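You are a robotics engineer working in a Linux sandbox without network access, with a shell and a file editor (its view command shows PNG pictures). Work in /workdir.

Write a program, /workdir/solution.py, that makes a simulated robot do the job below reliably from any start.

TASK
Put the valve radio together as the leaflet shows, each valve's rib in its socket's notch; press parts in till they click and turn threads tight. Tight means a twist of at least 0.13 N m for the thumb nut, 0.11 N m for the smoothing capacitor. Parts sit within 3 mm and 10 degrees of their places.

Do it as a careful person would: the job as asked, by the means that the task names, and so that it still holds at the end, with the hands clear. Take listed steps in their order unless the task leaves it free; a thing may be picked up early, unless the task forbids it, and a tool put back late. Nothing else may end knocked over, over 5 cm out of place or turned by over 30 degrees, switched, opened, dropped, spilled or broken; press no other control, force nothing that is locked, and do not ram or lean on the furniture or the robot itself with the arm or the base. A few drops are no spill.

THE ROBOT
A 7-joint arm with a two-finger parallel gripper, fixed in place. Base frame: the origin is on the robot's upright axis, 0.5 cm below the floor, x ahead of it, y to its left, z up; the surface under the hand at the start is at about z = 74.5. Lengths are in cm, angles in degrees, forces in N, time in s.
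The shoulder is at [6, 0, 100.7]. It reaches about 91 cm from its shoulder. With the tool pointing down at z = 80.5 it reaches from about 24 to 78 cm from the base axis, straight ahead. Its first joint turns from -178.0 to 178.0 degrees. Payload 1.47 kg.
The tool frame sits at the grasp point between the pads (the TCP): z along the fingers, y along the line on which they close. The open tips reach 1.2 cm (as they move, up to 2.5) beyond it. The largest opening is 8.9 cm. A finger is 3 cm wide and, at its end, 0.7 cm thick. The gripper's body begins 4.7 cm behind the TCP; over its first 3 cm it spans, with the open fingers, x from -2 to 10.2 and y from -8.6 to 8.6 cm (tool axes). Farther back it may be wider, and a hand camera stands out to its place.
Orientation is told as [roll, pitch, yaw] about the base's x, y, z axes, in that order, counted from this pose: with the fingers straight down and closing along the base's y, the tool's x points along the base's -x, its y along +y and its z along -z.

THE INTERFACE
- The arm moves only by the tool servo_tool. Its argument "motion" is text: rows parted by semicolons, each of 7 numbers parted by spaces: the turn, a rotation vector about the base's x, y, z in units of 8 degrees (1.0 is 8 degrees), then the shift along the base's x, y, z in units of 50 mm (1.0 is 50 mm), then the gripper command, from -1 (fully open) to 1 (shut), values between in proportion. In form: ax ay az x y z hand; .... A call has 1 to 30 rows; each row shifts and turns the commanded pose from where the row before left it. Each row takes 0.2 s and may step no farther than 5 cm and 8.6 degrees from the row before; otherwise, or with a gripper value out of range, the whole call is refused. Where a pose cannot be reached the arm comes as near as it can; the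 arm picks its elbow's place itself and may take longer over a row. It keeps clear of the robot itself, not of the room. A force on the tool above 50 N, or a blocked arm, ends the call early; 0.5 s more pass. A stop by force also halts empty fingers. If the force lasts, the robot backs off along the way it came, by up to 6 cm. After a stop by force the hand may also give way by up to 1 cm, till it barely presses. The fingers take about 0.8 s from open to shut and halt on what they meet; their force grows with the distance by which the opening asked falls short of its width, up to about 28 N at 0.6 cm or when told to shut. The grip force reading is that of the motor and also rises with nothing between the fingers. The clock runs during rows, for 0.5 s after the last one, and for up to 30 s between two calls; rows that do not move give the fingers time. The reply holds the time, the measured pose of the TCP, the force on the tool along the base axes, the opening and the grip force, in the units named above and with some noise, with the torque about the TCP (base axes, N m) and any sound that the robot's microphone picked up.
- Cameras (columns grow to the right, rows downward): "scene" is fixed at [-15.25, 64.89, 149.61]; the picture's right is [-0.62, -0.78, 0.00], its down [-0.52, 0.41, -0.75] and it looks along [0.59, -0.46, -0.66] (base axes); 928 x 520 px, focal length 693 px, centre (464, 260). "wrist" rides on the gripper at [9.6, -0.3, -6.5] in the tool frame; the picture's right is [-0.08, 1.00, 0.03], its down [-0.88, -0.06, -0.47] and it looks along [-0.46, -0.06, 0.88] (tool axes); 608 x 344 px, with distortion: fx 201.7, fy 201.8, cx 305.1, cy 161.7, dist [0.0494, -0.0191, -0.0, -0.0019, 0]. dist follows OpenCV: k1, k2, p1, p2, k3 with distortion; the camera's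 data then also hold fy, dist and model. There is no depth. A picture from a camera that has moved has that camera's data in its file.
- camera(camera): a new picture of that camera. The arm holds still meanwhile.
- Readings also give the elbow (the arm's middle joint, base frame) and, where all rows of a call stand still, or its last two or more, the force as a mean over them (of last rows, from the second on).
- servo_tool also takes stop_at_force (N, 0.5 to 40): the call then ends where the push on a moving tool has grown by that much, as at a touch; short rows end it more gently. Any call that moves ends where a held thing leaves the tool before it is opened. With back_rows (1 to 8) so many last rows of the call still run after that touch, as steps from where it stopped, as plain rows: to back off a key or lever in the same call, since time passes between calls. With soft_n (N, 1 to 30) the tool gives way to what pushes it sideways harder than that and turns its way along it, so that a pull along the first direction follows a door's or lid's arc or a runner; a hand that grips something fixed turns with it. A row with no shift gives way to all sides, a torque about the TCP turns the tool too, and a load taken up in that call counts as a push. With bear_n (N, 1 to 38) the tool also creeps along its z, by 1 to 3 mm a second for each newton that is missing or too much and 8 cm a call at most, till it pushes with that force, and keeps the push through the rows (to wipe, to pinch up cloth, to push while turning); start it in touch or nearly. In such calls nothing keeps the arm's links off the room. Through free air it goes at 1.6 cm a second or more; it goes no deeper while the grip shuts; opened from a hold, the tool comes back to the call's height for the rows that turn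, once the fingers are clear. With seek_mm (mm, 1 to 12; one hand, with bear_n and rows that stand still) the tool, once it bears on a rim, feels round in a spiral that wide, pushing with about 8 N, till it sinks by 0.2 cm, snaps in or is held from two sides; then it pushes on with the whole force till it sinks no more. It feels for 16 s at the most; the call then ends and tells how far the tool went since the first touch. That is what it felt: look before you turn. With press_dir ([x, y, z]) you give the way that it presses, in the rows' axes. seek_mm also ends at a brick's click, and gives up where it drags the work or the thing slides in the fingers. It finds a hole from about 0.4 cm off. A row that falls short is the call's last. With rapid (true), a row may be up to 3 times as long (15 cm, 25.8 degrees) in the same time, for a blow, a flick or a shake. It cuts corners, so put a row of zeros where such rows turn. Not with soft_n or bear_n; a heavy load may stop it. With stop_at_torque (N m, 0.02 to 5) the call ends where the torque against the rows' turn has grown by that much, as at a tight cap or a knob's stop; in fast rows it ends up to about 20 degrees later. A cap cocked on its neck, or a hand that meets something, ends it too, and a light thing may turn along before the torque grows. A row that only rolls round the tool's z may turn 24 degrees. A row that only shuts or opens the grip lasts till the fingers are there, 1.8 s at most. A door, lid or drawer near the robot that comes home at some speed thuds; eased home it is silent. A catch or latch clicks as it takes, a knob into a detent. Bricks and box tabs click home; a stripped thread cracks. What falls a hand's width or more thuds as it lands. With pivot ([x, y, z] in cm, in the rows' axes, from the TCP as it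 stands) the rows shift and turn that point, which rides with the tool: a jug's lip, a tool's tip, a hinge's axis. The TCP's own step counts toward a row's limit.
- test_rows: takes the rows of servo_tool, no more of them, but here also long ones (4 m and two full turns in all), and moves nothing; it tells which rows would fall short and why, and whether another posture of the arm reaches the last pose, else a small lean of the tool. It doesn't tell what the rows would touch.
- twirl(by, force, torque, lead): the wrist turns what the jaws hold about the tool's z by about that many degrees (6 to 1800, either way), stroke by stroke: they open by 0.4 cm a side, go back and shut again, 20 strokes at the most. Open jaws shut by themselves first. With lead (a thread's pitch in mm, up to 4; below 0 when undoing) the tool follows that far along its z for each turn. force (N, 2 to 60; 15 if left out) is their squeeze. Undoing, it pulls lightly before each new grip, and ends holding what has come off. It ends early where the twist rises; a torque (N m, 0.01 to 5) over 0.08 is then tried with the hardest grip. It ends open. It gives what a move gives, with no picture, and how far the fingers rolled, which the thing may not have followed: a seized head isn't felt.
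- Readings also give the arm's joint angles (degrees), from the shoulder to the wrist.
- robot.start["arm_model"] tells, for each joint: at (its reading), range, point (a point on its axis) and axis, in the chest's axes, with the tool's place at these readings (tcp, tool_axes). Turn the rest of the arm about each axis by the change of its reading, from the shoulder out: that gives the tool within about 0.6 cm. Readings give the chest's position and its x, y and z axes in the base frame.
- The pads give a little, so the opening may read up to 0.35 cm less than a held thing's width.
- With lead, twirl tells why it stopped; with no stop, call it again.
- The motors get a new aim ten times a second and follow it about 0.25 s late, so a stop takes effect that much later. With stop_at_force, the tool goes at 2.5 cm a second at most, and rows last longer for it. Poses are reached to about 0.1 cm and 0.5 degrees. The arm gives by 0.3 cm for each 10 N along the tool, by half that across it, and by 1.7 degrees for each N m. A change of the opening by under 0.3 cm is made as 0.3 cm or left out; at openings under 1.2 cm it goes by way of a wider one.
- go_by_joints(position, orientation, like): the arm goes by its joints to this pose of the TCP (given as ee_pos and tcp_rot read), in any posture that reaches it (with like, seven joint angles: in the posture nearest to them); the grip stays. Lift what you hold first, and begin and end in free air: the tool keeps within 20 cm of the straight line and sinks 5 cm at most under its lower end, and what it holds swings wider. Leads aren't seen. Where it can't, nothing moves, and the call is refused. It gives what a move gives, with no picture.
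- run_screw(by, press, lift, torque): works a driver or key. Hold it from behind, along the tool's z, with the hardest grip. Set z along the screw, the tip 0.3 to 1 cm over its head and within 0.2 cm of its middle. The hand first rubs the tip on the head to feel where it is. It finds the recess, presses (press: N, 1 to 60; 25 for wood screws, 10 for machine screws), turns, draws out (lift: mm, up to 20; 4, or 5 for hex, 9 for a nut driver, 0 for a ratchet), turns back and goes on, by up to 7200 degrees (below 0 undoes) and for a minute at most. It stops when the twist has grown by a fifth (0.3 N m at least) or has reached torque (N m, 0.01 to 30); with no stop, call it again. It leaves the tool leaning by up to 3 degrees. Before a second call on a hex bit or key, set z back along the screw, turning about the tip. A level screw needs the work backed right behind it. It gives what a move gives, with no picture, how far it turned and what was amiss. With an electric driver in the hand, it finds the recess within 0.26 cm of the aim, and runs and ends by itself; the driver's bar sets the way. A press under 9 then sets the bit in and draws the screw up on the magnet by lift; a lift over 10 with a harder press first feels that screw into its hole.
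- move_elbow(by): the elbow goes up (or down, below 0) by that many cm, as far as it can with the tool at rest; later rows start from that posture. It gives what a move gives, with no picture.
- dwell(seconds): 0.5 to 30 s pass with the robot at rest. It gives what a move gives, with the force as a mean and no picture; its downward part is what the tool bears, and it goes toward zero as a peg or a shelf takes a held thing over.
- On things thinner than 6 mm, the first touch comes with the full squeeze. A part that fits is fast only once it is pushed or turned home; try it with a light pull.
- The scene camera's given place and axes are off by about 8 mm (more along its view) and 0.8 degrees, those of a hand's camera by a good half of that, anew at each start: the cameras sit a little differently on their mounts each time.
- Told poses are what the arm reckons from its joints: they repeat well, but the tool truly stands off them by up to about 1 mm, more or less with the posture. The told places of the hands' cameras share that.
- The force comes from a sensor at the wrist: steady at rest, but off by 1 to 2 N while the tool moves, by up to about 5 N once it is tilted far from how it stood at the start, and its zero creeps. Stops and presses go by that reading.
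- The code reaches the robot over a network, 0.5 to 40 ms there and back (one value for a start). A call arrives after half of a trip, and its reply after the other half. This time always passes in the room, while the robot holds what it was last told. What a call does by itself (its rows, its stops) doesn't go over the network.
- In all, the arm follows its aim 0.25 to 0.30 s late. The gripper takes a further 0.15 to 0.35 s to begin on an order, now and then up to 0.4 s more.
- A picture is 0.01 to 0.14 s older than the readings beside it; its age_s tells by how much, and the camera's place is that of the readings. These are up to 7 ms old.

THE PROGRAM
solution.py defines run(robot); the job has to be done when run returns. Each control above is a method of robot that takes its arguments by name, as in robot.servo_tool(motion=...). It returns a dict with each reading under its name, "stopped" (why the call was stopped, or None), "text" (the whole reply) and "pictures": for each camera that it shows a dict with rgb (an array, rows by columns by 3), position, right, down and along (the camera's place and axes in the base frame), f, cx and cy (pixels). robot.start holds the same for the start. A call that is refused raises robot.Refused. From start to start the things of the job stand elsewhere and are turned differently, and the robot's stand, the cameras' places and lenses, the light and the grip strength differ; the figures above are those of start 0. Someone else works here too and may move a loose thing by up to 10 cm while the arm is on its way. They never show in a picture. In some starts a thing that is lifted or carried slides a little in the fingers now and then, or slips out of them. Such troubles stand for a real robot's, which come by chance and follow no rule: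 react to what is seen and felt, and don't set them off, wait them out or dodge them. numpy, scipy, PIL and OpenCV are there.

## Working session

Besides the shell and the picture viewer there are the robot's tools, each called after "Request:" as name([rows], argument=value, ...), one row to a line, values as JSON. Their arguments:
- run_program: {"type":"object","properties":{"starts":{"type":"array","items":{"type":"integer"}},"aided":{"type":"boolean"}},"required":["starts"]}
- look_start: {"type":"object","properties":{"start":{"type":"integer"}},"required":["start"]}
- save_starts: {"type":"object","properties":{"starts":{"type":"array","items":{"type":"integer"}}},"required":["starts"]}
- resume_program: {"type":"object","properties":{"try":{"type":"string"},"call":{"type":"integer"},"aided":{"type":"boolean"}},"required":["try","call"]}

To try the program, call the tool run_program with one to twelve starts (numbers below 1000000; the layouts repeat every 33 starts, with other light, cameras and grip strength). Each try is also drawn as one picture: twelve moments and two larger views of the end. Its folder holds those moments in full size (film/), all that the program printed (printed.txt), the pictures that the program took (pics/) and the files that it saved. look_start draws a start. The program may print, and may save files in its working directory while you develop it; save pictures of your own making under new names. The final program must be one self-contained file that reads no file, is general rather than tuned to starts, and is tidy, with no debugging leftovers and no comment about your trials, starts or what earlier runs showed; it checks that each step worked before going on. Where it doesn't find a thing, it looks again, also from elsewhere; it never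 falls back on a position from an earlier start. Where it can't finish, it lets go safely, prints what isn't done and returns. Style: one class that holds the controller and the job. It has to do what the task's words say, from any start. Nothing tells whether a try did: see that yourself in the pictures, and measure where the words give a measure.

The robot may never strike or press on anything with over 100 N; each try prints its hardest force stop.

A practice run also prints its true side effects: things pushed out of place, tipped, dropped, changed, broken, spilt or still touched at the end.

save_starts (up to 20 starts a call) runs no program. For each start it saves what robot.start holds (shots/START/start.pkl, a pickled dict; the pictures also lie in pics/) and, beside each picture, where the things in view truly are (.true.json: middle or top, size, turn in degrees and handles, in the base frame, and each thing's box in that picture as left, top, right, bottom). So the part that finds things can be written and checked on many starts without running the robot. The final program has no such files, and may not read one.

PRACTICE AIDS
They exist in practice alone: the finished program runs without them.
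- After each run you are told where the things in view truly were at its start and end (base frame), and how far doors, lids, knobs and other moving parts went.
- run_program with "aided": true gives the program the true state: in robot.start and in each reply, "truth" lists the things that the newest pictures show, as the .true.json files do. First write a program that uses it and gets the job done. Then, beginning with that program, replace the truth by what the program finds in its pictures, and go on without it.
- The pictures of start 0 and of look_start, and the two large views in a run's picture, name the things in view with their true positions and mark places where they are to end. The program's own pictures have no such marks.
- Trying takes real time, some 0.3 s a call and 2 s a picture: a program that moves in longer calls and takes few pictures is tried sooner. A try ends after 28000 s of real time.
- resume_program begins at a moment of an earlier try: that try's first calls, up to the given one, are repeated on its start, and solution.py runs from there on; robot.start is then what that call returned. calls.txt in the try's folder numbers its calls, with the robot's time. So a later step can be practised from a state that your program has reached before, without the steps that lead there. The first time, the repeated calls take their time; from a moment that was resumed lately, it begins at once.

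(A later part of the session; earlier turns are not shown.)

```bash
cd /workdir && cat src/a_geometry.py src/b_models.py
```

```text
"""Assembles the valve radio in the order of its leaflet.

Things are found by matching simple solid models to the hand camera's pictures.
A part that lies on its side is stood up first, then taken from above and mounted.
Lengths are in cm, angles in degrees, poses are 4 x 4 matrices in the base frame.
"""
import collections
import functools
import itertools
from types import SimpleNamespace as Record

import cv2
import numpy as np
from scipy import ndimage
from scipy.spatial.transform import Rotation

# ---------------------------------------------------------------- geometry

X, Y, Z = np.eye(3)
DOWN = np.diag([-1.0, 1.0, -1.0, 1.0])
inv = np.linalg.inv


def norm(v):
    return np.linalg.norm(v, axis=-1)


def unit(v):
    v = np.asarray(v, float)
    return v / np.maximum(norm(v), 1e-12)[..., None]


def wrap(angle):
    return (angle + 180) % 360 - 180


def heading(v):
    return np.degrees(np.arctan2(v[..., 1], v[..., 0]))


def lean(v):
    """The angle between a unit vector and the upright."""
    return np.degrees(np.arccos(np.clip(v[..., 2], -1, 1)))


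def shift(v):
    v = np.asarray(v, float)
    pose = np.tile(np.eye(4), v.shape[:-1] + (1, 1))
    pose[..., :3, 3] = v
    return pose


def turn(axis, angle=1.0):
    """The rotation(s) by the rotation vector axis * angle."""
    vec = np.asarray(axis, float) * np.asarray(angle, float)[..., None]
    pose = shift(0 * vec)
    matrices = Rotation.from_rotvec(vec.reshape(-1, 3), degrees=True).as_matrix()
    pose[..., :3, :3] = matrices.reshape(vec.shape + (3,))
    return pose


def grow(scale):
    return np.diag([scale, scale, scale, 1.0])


def apply(pose, points):
    return np.asarray(points) @ pose[:3, :3].T + pose[:3, 3]


def distance(a, b):
    return norm((a - b)[..., :3, 3])


def turn_between(a, b):
    """The rotation vector(s), in base axes, from pose a to pose b."""
    change = b[..., :3, :3] @ np.swapaxes(a[..., :3, :3], -1, -2)
    return Rotation.from_matrix(change).as_rotvec(degrees=True)


def turned(pose, axis, angle=1.0, about=None):
    """The pose turned round a base axis through a point (its own origin by default)."""
    about = pose[..., :3, 3] if about is None else np.asarray(about)
    return shift(about) @ turn(axis, angle) @ shift(-about) @ pose


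def blend(a, b, share):
    share = np.asarray(share, float)
    way = (b[..., :3, 3] - a[..., :3, 3]) * share[..., None]
    return shift(way) @ turned(a, turn_between(a, b), share)


def combos(*choices):
    """All combinations of the choices, as one array per choice."""
    return np.array(list(itertools.product(*choices)), float).T


# ---------------------------------------------------------------- models of the kit

# A colour's tones are logarithms: of its brightness, of red to green, and of yellow to blue.
TONE_MIX = np.float32([[1 / 3, 1, 0.5], [1 / 3, -1, 0.5], [1 / 3, 0, -1]])
# The range of each material's tones under white light. "mixed" marks what has no telling colour.
PAINTS = {
    "table": ((4.85, 5.55), (-0.03, 0.03), (-0.04, 0.04)),
    "deck": ((4.54, 5.34), (-0.04, 0.04), (-0.06, 0.06)),
    "black": ((3.00, 4.35), (-0.12, 0.30), (-0.25, 0.60)),
    "brown": ((3.10, 4.45), (-0.08, 0.40), (-0.20, 0.55)),
    "white": ((5.10, 5.70), (-0.06, 0.06), (-0.15, 0.07)),
    "slate": ((4.50, 5.20), (-0.08, 0.04), (-0.20, 0.00)),
    "grey": ((4.10, 5.10), (-0.10, 0.06), (-0.22, 0.03)),
    "red": ((3.65, 5.05), (0.50, 1.80), (0.05, 1.50)),
    "gold": ((4.00, 5.35), (0.03, 0.40), (0.42, 2.10)),
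    "brass": ((4.00, 5.60), (-0.02, 0.38), (0.30, 1.90)),
    "gilt": ((4.00, 5.90), (-0.06, 0.38), (0.16, 1.70)),
    "bore": ((3.00, 4.60), (-0.10, 0.60), (-0.10, 1.40)),
    "copper": ((3.85, 5.45), (0.22, 0.85), (0.33, 2.10)),
    "blue": ((3.75, 5.40), (-1.00, -0.06), (-1.50, -0.22)),
    "green": ((3.50, 5.10), (-1.00, -0.10), (-0.15, 0.55)),
    "cream": ((5.05, 5.70), (-0.04, 0.09), (-0.03, 0.24)),
    "steel": ((4.75, 5.70), (-0.05, 0.05), (-0.15, 0.07)),
    "glass": ((4.50, 5.40), (-0.05, 0.05), (-0.08, 0.08)),
    "anode": ((4.10, 4.90), (-0.06, 0.06), (-0.12, 0.08)),
    "wood": ((4.55, 5.35), (0.05, 0.32), (0.17, 0.58)),
    "mixed": ((3.00, 5.60), (-1.00, 1.00), (-1.00, 1.00)),
}
PAINT = {name: number for number, name in enumerate(PAINTS)}
PALE = ("table", "white", "cream", "steel", "anode", "mixed")
RANGES = np.float32(list(PAINTS.values()))
COLOURS = np.exp(RANGES.mean(2) @ inv(TONE_MIX)) - 20


def lathe(paint, *profile, at=(0, 0)):
    """A surface of revolution through points (radius, height)."""
    return [("cone", PAINT[paint], (*at, *a, *b)) for a, b in zip(profile, profile[1:])]


def rod(paint, radius, low, high, at=(0, 0)):
    return lathe(paint, (0, low), (radius, low), (radius, high), (0, high), at=at)


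def spot(paint, radius, height, at=(0, 0)):
    return lathe(paint, (radius, height + 0.015), (0, height + 0.015), at=at)


def brick(paint, length, width, low, high, at=(0, 0)):
    return [("box", PAINT[paint], (*at, (low + high) / 2, length / 2, width / 2, (high - low) / 2))]


def solid(pieces, spacing=0.2):
    """A model made of pieces, with sample points and tangents along its creases."""
    model = Record(spacing=spacing)
    for form in ("cone", "box"):
        chosen = [piece for piece in pieces if piece[0] == form]
        setattr(model, form, np.array([piece[2] for piece in chosen], float).reshape(-1, 6))
        setattr(model, form + "_paint", np.array([piece[1] for piece in chosen], int))
    points, tangents = [], []
    rims = np.concatenate([model.cone[:, :4], model.cone[:, [0, 1, 4, 5]]])
    for x, y, radius, z in np.unique(rims[rims[:, 2] > 0], axis=0):
        spin = turn(Z, np.linspace(0, 360, int(6.3 * radius / spacing) + 4, endpoint=False))
        points.append(spin[:, :3, 0] * radius + (x, y, z))
        tangents.append(spin[:, :3, 1])
    for box, axis, u, v in itertools.product(model.box, range(3), (-1, 1), (-1, 1)):
        along = np.linspace(-1, 1, int(2 * box[3 + axis] / spacing) + 2)[1:-1]
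        corner = np.roll(np.c_[along, 0 * along + u, 0 * along + v], axis, 1)
        points.append(box[:3] + corner * box[3:])
        tangents.append(0 * corner + np.eye(3)[axis])
    model.points, model.tangents = np.concatenate(points), np.concatenate(tangents)
    model.low, model.high = model.points.min(0), model.points.max(0)
    model.middle = (model.low + model.high) / 2
    model.cone[model.cone[:, 3] == model.cone[:, 5], 5] += 0.005
    return model


DECK = 4.0
SOCKETS = [("grey", (-14.6, 6.8)), ("grey", (-8.2, 6.8)), ("red", (-1.8, 6.8)),
           ("gold", (4.6, 6.8)), ("clear", (13.4, 0.0))]
FRAMES = [(-11.4, 0.5), (-5.0, 0.5)]
BOSS, SELECTOR, FUSE_CLIP = (1.4, 0.5), (7.0, 0.5), (13.5, -6.6)
POSTS = [(-15.6, -6.2), (7.6, -6.2)]
SPINDLES = [(-10.8, -6.2), (2.8, -6.2)]
LAMPS = [(-6.2, -6.2), (-1.8, -6.2)]
TRANSFORMER, DIAL = (13.8, 6.8), (-4.0, -6.2)
BLOCK_TOP, REST_TOP = 1.5, 1.27
BLOCK_HOLES = {"capacitor": (6.0, 2.2), "plug": (-0.2, -2.2)}


def chassis_model():
    pieces = brick("deck", 36, 20, 0, DECK)
    pieces += brick("black", 5.96, 3.34, DECK, 9.37, TRANSFORMER)
    pieces += brick("black", 3.4, 5.15, 5.05, 8.35, TRANSFORMER)
    for kind, (x, y) in SOCKETS:
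        pieces += spot({"grey": "slate", "clear": "black"}.get(kind, kind), 2.4, DECK, (x, y))
        pieces += lathe("brown", (1.68, DECK), (1.68, 5.16), (1.33, 5.1), (1.3, DECK), at=(x, y))
        pieces += brick("white", 0.47, 1.42, DECK, DECK + 0.03, (x, y - 2.39))
    for x, y in FRAMES:
        for side in (-1.275, 1.275):
            pieces += brick("brown", 3, 0.45, DECK, 4.82, (x, y + side))
            pieces += brick("brown", 0.45, 3, DECK, 4.82, (x + side, y))
    pieces += lathe("brown", (1.3, DECK), (1.3, 4.97), (0.84, 4.9), (0.85, DECK), at=BOSS)
    pieces += rod("brown", 1.38, DECK, 4.9, SELECTOR)
    pieces += brick("brown", 4.8, 1.8, DECK, 4.33, FUSE_CLIP)
    for side in (-1, 1):
        x, y = FUSE_CLIP
        pieces += brick("brass", 0.6, 1.2, 4.33, 4.8, (x + 1.38 * side, y))
        pieces += brick("brass", 0.22, 0.8, 4.33, 5.23, (x + 2.09 * side, y))
        for end in (-1.38, 1.38):
            pieces += brick("brass", 0.6, 0.26, 4.33, 5.25, (x + end, y + 0.71 * side))
    for post, spindle, lamp in zip(POSTS, SPINDLES, LAMPS):
        pieces += rod("brass", 0.585, DECK, 7.4, post) + rod("steel", 0.23, 7.4, 8.8, post)
        pieces += rod("steel", 1.1, DECK, 5.4, spindle) + rod("brass", 0.3, 5.4, 9.3, spindle)
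        pieces += rod("brass", 0.59, DECK, 5, lamp) + rod("white", 0.63, 5.1, 6.15, lamp)
    return solid(pieces, 0.55)


def valve_model(paint, *bulb):
    pieces = rod("black", 1.2, 0, 2.2) + lathe(paint, (1.2, 2.2), *bulb)
    if paint == "glass":
        pieces += spot("anode", 1.19, 2.2) + rod("mixed", 0.45, 2.2, 3.6)
        pieces += rod("anode", 0.76, 3.6, 6.3) + rod("mixed", 1.05, 6.3, 6.4)
    return solid(pieces)


def block_model():
    pieces = brick("wood", 17, 9.6, 0, BLOCK_TOP)
    pieces += spot("brown", 0.87, BLOCK_TOP, BLOCK_HOLES["capacitor"])
    pieces += spot("brown", 1.0, BLOCK_TOP, BLOCK_HOLES["plug"])
    for side in (-1.2, 1.2):
        pieces += brick("wood", 3.0, 0.6, BLOCK_TOP, 1.95, (-6.5, side))
    return solid(pieces, 0.4)


def dial_model():
    pieces = brick("brown", 26, 4.8, 0, 0.5) + brick("mixed", 12, 3.8, 0.4, 0.51)
    for x, _ in POSTS + SPINDLES:
        pieces += spot("black", 0.36, 0.5, (x - DIAL[0], 0))
    return solid(pieces, 0.4)


MODELS = {
    "block": block_model(),
    "dial": dial_model(),
    "rest": solid(brick("wood", 15.8, 1.2, 0, 0.3) + brick("wood", 1.2, 6, 0, REST_TOP, (-8.5, 0))
                  + brick("wood", 1.2, 6, 0, REST_TOP, (8.5, 0)), 0.4),
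    "chassis": chassis_model(),
    "leaflet": solid(brick("white", 46, 32, -0.5, 0.3, (0, 16)), 2),
    "grey": valve_model("grey", (1.28, 3.1), (1.33, 4.5), (1.1, 5.2), (0.55, 5.7), (0, 5.8)),
    "red": valve_model("red", (1.46, 3.1), (1.5, 5.5), (1.09, 6.43), (0.45, 6.77), (0, 6.8)),
    "gold": valve_model("gold", (1.6, 3.27), (1.65, 6.3), (1.29, 7.15), (0.5, 7.55), (0, 7.6)),
    "clear": valve_model("glass", (1.7, 4.2), (1.8, 5.6), (1.25, 7.8), (0.8, 8.4), (0, 8.6)),
    "rib": solid(rod("black", 1.2, 0, 2.2) + brick("white", 0.4, 0.4, 0.02, 2.18, (0, -1.39))
                 + lathe("mixed", (1.2, 2.2), (1.65, 3.3), (1.65, 6), (0, 6)), 0.12),
    "shield": solid(rod("steel", 1.88, 0, 6.6) + spot("black", 0.89, 6.6)),
    "can": solid(brick("brown", 2, 2, 0, 0.8) + brick("copper", 2.94, 2.7, 0.82, 6.03)
                 + brick("copper", 2.7, 2.94, 0.82, 6.03) + spot("anode", 0.36, 6.03)),
    "capacitor": solid(rod("steel", 0.8, 0, 0.9) + spot("steel", 1.2, 6.7)
                       + lathe("blue", (0, 0.9), (1.4, 0.9), (1.4, 6.5), (1.2, 6.7))),
    "plug": solid(rod("brass", 0.19, 0, 0.85, (-0.75, 0)) + rod("brass", 0.19, 0, 0.85, (0.75, 0))
                  + rod("green", 1.3, 0.85, 1.75) + brick("green", 2.15, 1.12, 1.75, 3.2), 0.15),
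    "fuse": solid(rod("steel", 0.5, -1.85, -1) + lathe("white", (0.48, -1), (0.48, 1))
                  + rod("steel", 0.5, 1, 1.85), 0.15),
    "nut": solid(rod("gilt", 0.98, 0, 1.2) + spot("bore", 0.23, 1.2) + spot("bore", 0.23, -0.04),
                 0.12),
    "knob": solid(lathe("cream", (0, 0), (1.4, 0), (1.4, 1.6), (1.15, 1.9), (0, 1.9))
                  + spot("gilt", 0.7, 1.9) + spot("bore", 0.33, -0.04), 0.15),
}
VALVES = ("grey", "red", "gold", "clear")
# The leaflet's steps: a part's kind, and its place on the chassis.
STEPS = ([(kind, (*at, DECK)) for kind, at in SOCKETS]
         + [("shield", (*at, DECK)) for kind, at in SOCKETS if kind == "grey"]
         + [("can", (*at, DECK)) for at in FRAMES]
         + [("capacitor", (*BOSS, 4.05)), ("fuse", (*FUSE_CLIP, 5.3)), ("plug", (*SELECTOR, 4.05))]
         + [("dial", (*DIAL, 7.4))] + [("nut", (*at, 7.9)) for at in POSTS]
         + [("knob", (*at, 8.1)) for at in SPINDLES])
KIT = ["block"] + [kind for kind, _ in STEPS]
LARGE = ("block", "dial", "rest")
# The ways in which a part can rest, other than upright: its tilt and its roll about its own axis.
LYING = {"grey": [(89, 0)], "red": [(87, 0)], "gold": [(89, 0)], "clear": [(84, 0)],
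         "can": [(90, 0)], "capacitor": [(90, 0), (180, 0)], "fuse": [(90, 0)],
         "plug": [(95, 0), (95, 45), (95, 90), (95, 135), (117, 0), (34, 0)]}
FALLEN = {"shield": [(90, 0)], "nut": [(90, 0)], "knob": [(90, 0), (180, 0)], "can": [(180, 0)]}
LEAST_GRADE = {"fuse": 0.2, "clear": 0.28, "knob": 0.28}
# How each part is handled: its width between the pads, the height on it of a grip from the side,
# the height of the finger tips in a grip from above, how deep it goes into its seat, how much of
# that may be left for pressing or turning, and the least turn after which it fits its seat again.
Form = collections.namedtuple("Form", "width side tips entry firm repeat")
HANDLING = {
    "grey": Form(2.65, 3.9, 3.0, 1.16, 0.6, 360),
    "red": Form(3.0, 4.5, 3.6, 1.16, 0.6, 360),
    "gold": Form(3.3, 5.0, 4.3, 1.16, 0.6, 360),
    "clear": Form(3.6, 5.2, 4.6, 1.16, 0.6, 360),
    "shield": Form(3.77, 5.0, 4.4, 5.8, 0.6, 20),
    "can": Form(3.0, 4.4, 4.0, 0.82, 0.4, 90),
    "capacitor": Form(2.8, 5.0, 4.7, 0.92, 0.85, 20),
    "fuse": Form(3.7, 0.0, -0.05, 0.6, 0.8, 180),
    "plug": Form(2.6, 1.3, 1.95, 0.85, 0.55, 180),
    "dial": Form(4.8, 0.25, -0.3, 1.9, 0.6, 360),
    "nut": Form(1.87, 0.7, 0.25, 0.9, 0.65, 20),
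    "knob": Form(2.8, 1.0, 0.4, 1.2, 0.65, 20),
}
CLICKING = (*VALVES, "can", "fuse", "plug", "knob")
TIGHT = {"nut": 0.13, "capacitor": 0.11}


def resting(kind, tilt=0, roll=0):
    """A part's pose at rest, with its middle over the origin."""
    model, pose = MODELS[kind], turn(X, tilt) @ turn(Z, roll)
    return shift([*-apply(pose, model.middle)[:2], -apply(pose, model.points)[:, 2].min()]) @ pose



def stances(kind, ground, fallen):
    """The poses in which a part may be found on a ground, each with its odds."""
    usual = [(0, 0)] * (kind != "fuse") + LYING.get(kind, [])
    for tilt, roll in usual + FALLEN.get(kind, []) * fallen:
        lifts = [0.0]
        if kind == "dial":
            lifts = [0.0, REST_TOP, 3.5] if fallen else [REST_TOP]
        elif ground == "wood":
            lifts = [0.4 * (kind == "fuse") - 0.85 * (tilt == 0 and kind in BLOCK_HOLES)]
        for lift in lifts:
            yield shift(lift * Z) @ resting(kind, tilt, roll), 1 if (tilt, roll) in usual else 0.5
```

```bash
cd /workdir && cat src/c_vision.py src/d_find.py
```

```text
# ---------------------------------------------------------------- seeing

def project(lens, points):
    """The pixels of points given in the camera's frame."""
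    k1, k2, p1, p2, k3 = lens.dist
    depth = np.maximum(points[..., 2], 1e-3)
    x, y = points[..., 0] / depth, points[..., 1] / depth
    r = x * x + y * y
    held = np.minimum(r, lens.rim)
    gain = 1 + held * (k1 + held * (k2 + held * k3))
    near = r <= lens.rim
    u = x * gain + near * (2 * p1 * x * y + p2 * (r + 2 * x * x))
    v = y * gain + near * (2 * p2 * x * y + p1 * (r + 2 * y * y))
    return np.stack([u, v], -1) * lens.focal + lens.centre


def lens_of(data):
    height, width = data["rgb"].shape[:2]
    lens = Record(focal=np.array([data["f"], data.get("fy", data["f"])]),
                  centre=np.array([data["cx"], data["cy"]]), size=np.array([width, height]),
                  dist=np.array(data.get("dist", np.zeros(5))))
    radius = np.linspace(0, 3, 300)
    bent = radius * np.polyval([*lens.dist[[4, 1, 0]], 1], radius ** 2)
    lens.rim = radius[np.cumprod(np.gradient(bent, radius) > 0.6) > 0][-1] ** 2
    pixels = np.stack(np.meshgrid(np.arange(1.5, width, 4), np.arange(1.5, height, 4)), -1)
    flat = (pixels - lens.centre) / lens.focal
    flat = unit(flat) * np.interp(norm(flat), np.maximum.accumulate(bent), radius)[..., None]
    lens.rays = np.dstack([flat, np.ones(flat.shape[:2])])
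    return lens


def in_frame(lens, points, border=2):
    pixels = project(lens, points)
    ahead = np.hypot(points[..., 0], points[..., 1]) < points[..., 2] * np.sqrt(lens.rim)
    return ahead & np.all((pixels >= border) & (pixels <= lens.size - 1 - border), -1)


def read(image, pixels):
    """The image's values at a two-dimensional array of pixels."""
    return cv2.remap(image, pixels.astype(np.float32), None, cv2.INTER_LINEAR,
                     borderMode=cv2.BORDER_REPLICATE)


def cone_hits(cones, origin, rays):
    x, y, r0, z0, r1, z1 = cones.T
    slope = (r1 - r0) / (z1 - z0)
    dx, dy, dz = rays.T[..., None]
    x, y, radius = origin[0] - x, origin[1] - y, r0 + slope * (origin[2] - z0)
    a = dx * dx + dy * dy - (slope * dz) ** 2
    b = x * dx + y * dy - radius * slope * dz
    with np.errstate(invalid="ignore", divide="ignore"):
        root = np.sqrt(b * b - a * (x * x + y * y - radius * radius))
        depth = np.stack([-b - root, -b + root]) / a
        z = origin[2] + depth * dz
        return np.where((depth > 0) & ((z - z0) * (z - z1) <= 0), depth, np.inf).min(0)


def box_hits(boxes, origin, rays):
    enter, leave = 0.0, np.inf
    for axis in range(3):
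        rate = 1 / (rays[:, axis, None] + 1e-12)
        middle, half = (boxes[:, axis] - origin[axis]) * rate, boxes[:, 3 + axis] * np.abs(rate)
        enter, leave = np.maximum(enter, middle - half), np.minimum(leave, middle + half)
    return np.where(enter < leave, enter, np.inf)


def cast(scene, rays):
    """Depth, paint and owner of what rays meet in a scene of (model, pose in the camera)."""
    depth = np.full(len(rays), np.inf)
    paint, owner = np.zeros(len(rays), int), np.full(len(rays), -1)
    for number, (model, pose) in enumerate(scene):
        back = inv(pose)
        origin, local = back[:3, 3], rays @ back[:3, :3].T
        hull = np.r_[model.middle, model.high - model.middle + 0.1][None]
        near = np.flatnonzero(box_hits(hull, origin, local)[:, 0] < depth)
        if len(near):
            hits = np.c_[cone_hits(model.cone, origin, local[near]),
                         box_hits(model.box, origin, local[near])]
            paints = np.r_[model.cone_paint, model.box_paint]
            hits[:, paints == PAINT["glass"]] = np.inf
            front = hits.min(1) < depth[near]
            near, hits = near[front], hits[front]
            depth[near], owner[near] = hits.min(1), number
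            paint[near] = paints[hits.argmin(1)]
    return depth, paint, owner


def outline(model, eye):
    """Points and tangents on a model's creases and on its silhouette from an eye point."""
    points, tangents = [model.points], [model.tangents]
    for x, y, r0, z0, r1, z1 in model.cone[np.abs(model.cone[:, 5] - model.cone[:, 3]) > 0.1]:
        away = np.hypot(eye[0] - x, eye[1] - y)
        radius = r0 + (r1 - r0) / (z1 - z0) * (eye[2] - z0)
        if abs(radius) < away:
            share = np.linspace(0, 1, int(np.hypot(r1 - r0, z1 - z0) / model.spacing) + 3)[1:-1]
            for side in (-1, 1):
                angle = np.arctan2(eye[1] - y, eye[0] - x) + side * np.arccos(radius / away)
                out = np.array([np.cos(angle), np.sin(angle), 0])
                a, b = out * r0 + (x, y, z0), out * r1 + (x, y, z1)
                points.append(a + share[:, None] * (b - a))
                tangents.append(np.tile(unit(b - a), (len(share), 1)))
    return np.concatenate(points), np.concatenate(tangents)


def visible_edges(lens, model, pose, others, palette):
    """The model's edges that should show as a change of colour."""
    points, tangents = outline(model, inv(pose)[:3, 3])
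    keep = in_frame(lens, apply(pose, points), 6)
    points, tangents = points[keep], tangents[keep] @ pose[:3, :3].T
    seen = apply(pose, points)
    pixel = unit(np.cross(seen, tangents)) * norm(seen)[:, None] / lens.focal[0]
    scene = [(model, pose)] + others
    sides = [cast(scene, seen + pixel * step) for step in (-0.06, 0.06)]
    nearest = np.minimum(sides[0][0], sides[1][0])
    before, after = sides[0][1], sides[1][1]
    keep = (np.abs(nearest - 1) * norm(seen) < 0.25) & (palette.trust[before, after] > 0)
    keep = np.flatnonzero(keep & (norm(np.cross(unit(seen), unit(tangents))) > 0.25))
    for step, paint in ((-1.2, before), (1.2, after)):
        keep = keep[cast(scene, seen[keep] + pixel[keep] * step)[1] == paint[keep]]
    seen = seen[keep]
    pixels = project(lens, seen)
    along = unit(project(lens, seen + 0.01 * tangents[keep]) - pixels)
    across = along[:, ::-1] * (1, -1)
    across *= np.sign(np.sum((project(lens, seen + pixel[keep]) - pixels) * across, 1))[:, None]
    return Record(points=points[keep], pixels=pixels, along=along, across=across,
                  before=before[keep], after=after[keep])


def find_edges(image, edges, palette, reach):
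    """Looks across each expected edge for its change of colour; notes where and how clear it is."""
    steps = np.arange(-reach - 2, reach + 2.1, 0.5)
    line = edges.pixels[:, None] + edges.across[:, None] * steps[:, None]
    colours = sum(read(image, line + edges.along[:, None] * side) for side in (-1, 0, 1)) / 3
    profile = np.einsum("nsc,nc->ns", colours, palette.change[edges.before, edges.after])
    slope = ndimage.gaussian_filter1d(profile, 1.6, axis=1, order=1, mode="nearest") * 2
    edges.trust = palette.trust[edges.before, edges.after]
    slope = np.where(edges.trust[:, None] < 1, np.abs(slope), slope)
    left, middle, right = slope[:, 3:-5], slope[:, 4:-4], slope[:, 5:-3]
    peaks = np.where((middle >= left) & (middle > right), np.clip(middle, 0, 0.25), 0)
    best = (np.arange(len(peaks)), (peaks * (1 - 0.5 * (steps[4:-4] / reach) ** 2)).argmax(1))
    bend = np.maximum(2 * middle[best] - left[best] - right[best], 1e-6)
    offset = steps[4:-4][best[1]] + np.clip(0.25 * (right[best] - left[best]) / bend, -0.3, 0.3)
    edges.found = edges.pixels + edges.across * offset[:, None]
    edges.weight = np.clip((peaks[best] - 0.03) / 0.08, 0, 1)


def fit_edges(pictures, model, place, others, spread, palette, reaches=(6, 3, 2)):
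    """Finds the numbers x for which place(x, picture) lays the model's edges on the pictures'.

    spread tells how far each number may stray from zero; others holds, for each picture, the
    things that may hide the model. Gives x, the share of edges found and the doubt left in x.
    """
    spread = np.asarray(spread, float)
    x = np.zeros(len(spread))
    for reach in reaches:
        views = []
        for picture, scene in zip(pictures, others):
            edges = visible_edges(picture.lens, model, place(x, picture), scene, palette)
            if len(edges.points):
                find_edges(picture.image, edges, palette, reach)
                views.append((picture, edges))
        if sum(len(edges.points) for _, edges in views) < 8:
            return Record(x=x, support=0.0, doubt=spread, views=views)
        trust = np.concatenate([edges.trust for _, edges in views])
        clarity = np.concatenate([edges.weight for _, edges in views]) * trust

        def misses(values):
            return np.concatenate([
                np.sum((project(p.lens, apply(place(values, p), e.points)) - e.found) * e.across, 1)
                for p, e in views])

        miss = misses(x)
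        slopes = np.array([misses(x + step) - miss for step in np.diag(spread * 1e-3)]).T * 1e3
        move = np.zeros(len(x))
        for width in np.geomspace(reach, max(0.6, reach / 4), 8):
            weight = clarity / (1 + ((miss + slopes @ move) / width) ** 2) ** 2
            stiffness = slopes.T @ (slopes * weight[:, None]) + np.eye(len(x))
            move = -np.linalg.solve(stiffness, slopes.T @ (weight * miss) + x / spread)
        x = x + move * spread
    support = np.sum(clarity / (1 + (misses(x) / 1.2) ** 4)) / (trust.sum() + 3)
    return Record(x=x, support=support, doubt=np.sqrt(np.diag(inv(stiffness))) * spread, views=views)


def palette_of(colours):
    """For each pair of paints, the mix of channels that tells them apart, and how well it does.

    Between paints that look alike, any step of brightness will do, but is trusted less.
    """
    shade = colours * np.diff(RANGES[:, 0]) * 0.28
    scatter = shade[:, :, None] * shade[:, None] + 8.0 ** 2 * np.eye(3) + 8.0 ** 2
    step = colours[None] - colours[:, None]
    change = np.linalg.solve(scatter[None] + scatter[:, None], step[..., None])[..., 0]
    contrast = np.sqrt(np.sum(change * step, -1))
    change /= np.maximum(contrast, 1e-3)[..., None] ** 2
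    change[contrast < 1.1] = 1 / 150
    trust = np.where(contrast < 1.1, 0.25, 1.0) * (1 - np.eye(len(colours)))
    exact = np.array([{"mixed": 0, "anode": 0.3}.get(paint, 1) for paint in PAINTS])
    trust *= np.outer(exact, exact)
    return Record(colours=colours, change=change, contrast=contrast * (trust > 0), trust=trust)


def sample(picture, image, points):
    """An image's values at points of the room, and whether the picture shows those points."""
    seen = apply(inv(picture.pose), points)
    pixels = project(picture.lens, seen)
    ahead = np.hypot(seen[..., 0], seen[..., 1]) < seen[..., 2] * np.sqrt(picture.lens.rim)
    return read(image, pixels), ahead & (read(picture.cover, pixels) < points[..., 2] + 1.5)


def plan_view(pictures, images, points, sharpness=8):
    """Blends the images at points of the room, favouring views from straight above."""
    total, weights = 0.0, 1e-12
    for picture, image in zip(pictures, images):
        values, shown = sample(picture, image, points)
        weight = shown * unit(picture.pose[:3, 3] - points)[..., 2] ** sharpness
        total, weights = total + values.T * weight.T, weights + weight
    return np.ascontiguousarray((total / weights.T).T, np.float32), weights


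def level_grid(middle, half, step, height):
    ticks = np.arange(-round(half / step), round(half / step) + 1) * step
    x, y = np.meshgrid(ticks + middle[0], ticks + middle[1])
    return np.stack([x, y, 0 * x + height], -1)


def tones(rgb):
    return np.log(np.float32(rgb) + 20) @ TONE_MIX


def commonest(colours):
    """The colour that most of the colours are near to."""
    colours = colours[::len(colours) // 600 + 1]
    shades = tones(colours) / (0.2, 0.03, 0.04)
    near = norm(shades[:, None] - shades) < 1
    return np.median(colours[near[near.sum(1).argmax()]], 0)


def spot_chassis(pictures, middle, table_height, palette):
    """The rough pose of the chassis, by its pattern from above, and how well that matches."""
    step = 0.5
    x, y = np.meshgrid(np.arange(-17.5, 17.6, step), np.arange(-9.5, 9.6, step))
    rays = np.c_[x.ravel(), y.ravel(), np.full(x.size, -200.0)]
    paints = cast([(MODELS["chassis"], shift(-204 * Z) @ grow(0.975))], rays)[1].reshape(x.shape)
    pattern = cv2.GaussianBlur(tones(palette.colours[paints]), None, 1.2)
    grid = level_grid(middle, 90, step, table_height + DECK)
    plan = cv2.GaussianBlur(tones(plan_view(pictures, [p.image for p in pictures], grid)[0]), None, 1.2)
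    plan, pattern = (image - cv2.GaussianBlur(image, None, 5) for image in (plan, pattern))
    grain = np.float32(np.indices(plan.shape).sum(0) % 2) * 0.04  # keeps blank areas from matching
    centre, found = len(grid) // 2, []
    for angle in range(0, 360, 4):
        spun = cv2.warpAffine(plan, cv2.getRotationMatrix2D((centre, centre), angle, 1), None) + grain
        _, score, _, corner = cv2.minMaxLoc(cv2.matchTemplate(spun, pattern, cv2.TM_CCOEFF_NORMED))
        offset = (np.array(corner) - centre) * step + (17.5, 9.5)
        found.append((score, shift([*middle[:2], table_height]) @ turn(Z, angle) @ shift([*offset, 0])))
    return max(found, key=lambda entry: entry[0])


def spot_leaflet(pictures, chassis):
    """The leaning sheet behind the chassis: the plane on which the pictures agree best."""
    u, v = np.meshgrid(np.arange(-60.0, 61), np.arange(1.0, 31))
    sheet = np.stack([u, v, 0 * u], -1)
    greys = [cv2.GaussianBlur(tones(picture.image)[..., 0], None, 1.5) for picture in pictures]

    def judge(angle, gap):
        pose = chassis @ shift(gap * Y) @ turn(Z, angle) @ turn(X, 60)
        prints = []
        for picture, grey in zip(pictures, greys):
            values, shown = sample(picture, grey, apply(pose, sheet))
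            prints.append(np.tanh(8 * (values - cv2.GaussianBlur(values, None, 2))) * shown)
        agreement = sum(a * b for a, b in itertools.combinations(prints, 2)).mean(0)
        agreement = ndimage.gaussian_filter1d(ndimage.uniform_filter1d(agreement, 43), 2)
        return agreement.max(), angle, gap, pose @ shift(u[0, agreement.argmax()] * X)

    def best(angles, gaps):
        return max(map(judge, *combos(angles, gaps)), key=lambda entry: entry[0])

    _, angle, gap, _ = best(range(-44, 45, 4), np.arange(12, 48, 1.2))
    score, _, _, pose = best(angle + np.arange(-4, 5), gap + np.arange(-1.2, 1.3, 0.3))
    return score, pose


def likeness_chart(table):
    """For each paint and each colour code, from 0 to 1: how well they suit each other."""
    shades = tones(combos(*[range(2, 256, 4)] * 3).T)

    def within(low, high):
        depth = np.minimum(shades - low, high - shades) / np.float32([0.3, 0.07, 0.1])
        return np.clip(depth + 0.5, 0, 1).prod(1)

    bare = within(tones(table) - (0.5, 0.045, 0.06), tones(table) + (0.2, 0.045, 0.09))
    return np.float32([bare] + [within(*ranges.T) for ranges in RANGES[1:]])


def colour_codes(colours):
    return np.int32(np.clip(colours / 4, 0, 63)) @ np.int32([4096, 64, 1])


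def stencils(kind, pose, step, contrast):
    """For each telling paint of a resting part: its height, and its patch against its surround."""
    model = MODELS[kind]
    grid = level_grid((0, 0), norm(model.high - model.middle) + 1, step, -300)
    depth, paints, _ = cast([(model, shift(-300 * Z) @ pose)], grid.reshape(-1, 3))
    heights, paints = 300 * (1 - depth.reshape(grid.shape[:2])), paints.reshape(grid.shape[:2])
    for paint in np.unique(paints[(contrast[paints] > 0) & (paints > 0)]):
        patch = paints == paint
        away = ndimage.distance_transform_edt(~patch) * step
        ring = (away > 0.35) & (away < 1.1) & (paints != PAINT["mixed"])
        rim = patch & ~ndimage.binary_erosion(patch)
        weight = np.sqrt(patch.sum()) * np.clip(contrast[paint] - 1, 0.1, 1)
        yield paint, heights[rim].mean(), np.float32(patch / patch.sum() - ring / ring.sum()), weight


def propose(kind, rest, layer, grid, allowed, contrast, count):
    """The likeliest poses of a part; layer(paint, height) gives that paint's likeness on the grid."""
    step = grid[0, 1, 0] - grid[0, 0, 0]
    parts = list(stencils(kind, rest, step, contrast))
    angles, apart = np.arange(0, 360, 4 if kind in LARGE else 15), 50
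    if norm(rest[:2, 2]) < 0.1 and kind not in LARGE:
        angles, apart = np.arange(0, HANDLING[kind].repeat if len(MODELS[kind].box) else 1, 22.5), 10
    scores = np.zeros((len(angles),) + grid.shape[:2], np.float32)
    for paint, height, stencil, weight in parts:
        for score, angle in zip(scores, angles):
            spin = cv2.getRotationMatrix2D((len(stencil) // 2,) * 2, -float(angle), 1)
            match = cv2.filter2D(layer(paint, round(height / 0.7) * 0.7), -1,
                                 cv2.warpAffine(stencil, spin, None))
            score += np.log(np.maximum(match, 0) + 0.1) * weight / sum(part[3] for part in parts)
    scores = (np.exp(scores) - 0.1) * allowed
    for _ in range(count):
        _, row, column = np.unravel_index(scores.argmax(), scores.shape)
        near = norm(grid - grid[row, column]) < 2.5
        here, least = scores[:, near], max(0.1, 0.6 * scores.max())
        for _ in range(4 if kind in ("plug", "clear") or apart < 50 else 2):
            way, at = np.unravel_index(here.argmax(), here.shape)
            if here[way, at] > least:
                yield here[way, at], shift(grid[near][at]) @ turn(Z, angles[way]) @ rest
            here[np.abs(wrap(angles - angles[way])) < apart] = 0
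        scores[:, near] = 0


def colours_seen(pictures, model, pose, others):
    """The paints that a model and the table round it should show, and the colours seen there."""
    paints, colours = [], []
    across = np.linspace(-1.1, 1.1, 30) * norm(model.high - model.middle)
    for picture, scene in zip(pictures, others):
        seen = inv(picture.pose) @ pose
        rays = apply(seen, model.middle) + combos(across, across, [0]).T
        _, paint, owner = cast([(model, seen)] + scene, rays)
        keep = in_frame(picture.lens, rays) & (owner <= 0)
        paints.append(paint[keep])
        colours.append(read(picture.image, project(picture.lens, rays)[None])[0, keep])
    return np.concatenate(paints), np.concatenate(colours)


def agreement(paints, colours, chart):
    """How well the colours suit their paints; large and telling patches count most."""
    total, weights = 0.0, 1e-6
    for paint in set(paints) - {PAINT[name] for name in PALE}:
        codes = colour_codes(colours[paints == paint])
        likes = chart[paint, codes] * (1 - 0.85 * chart[PAINT["table"], codes])
        total, weights = total + likes.mean() * len(likes) ** 0.5, weights + len(likes) ** 0.5
    return total / weights if total else 0.5
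```

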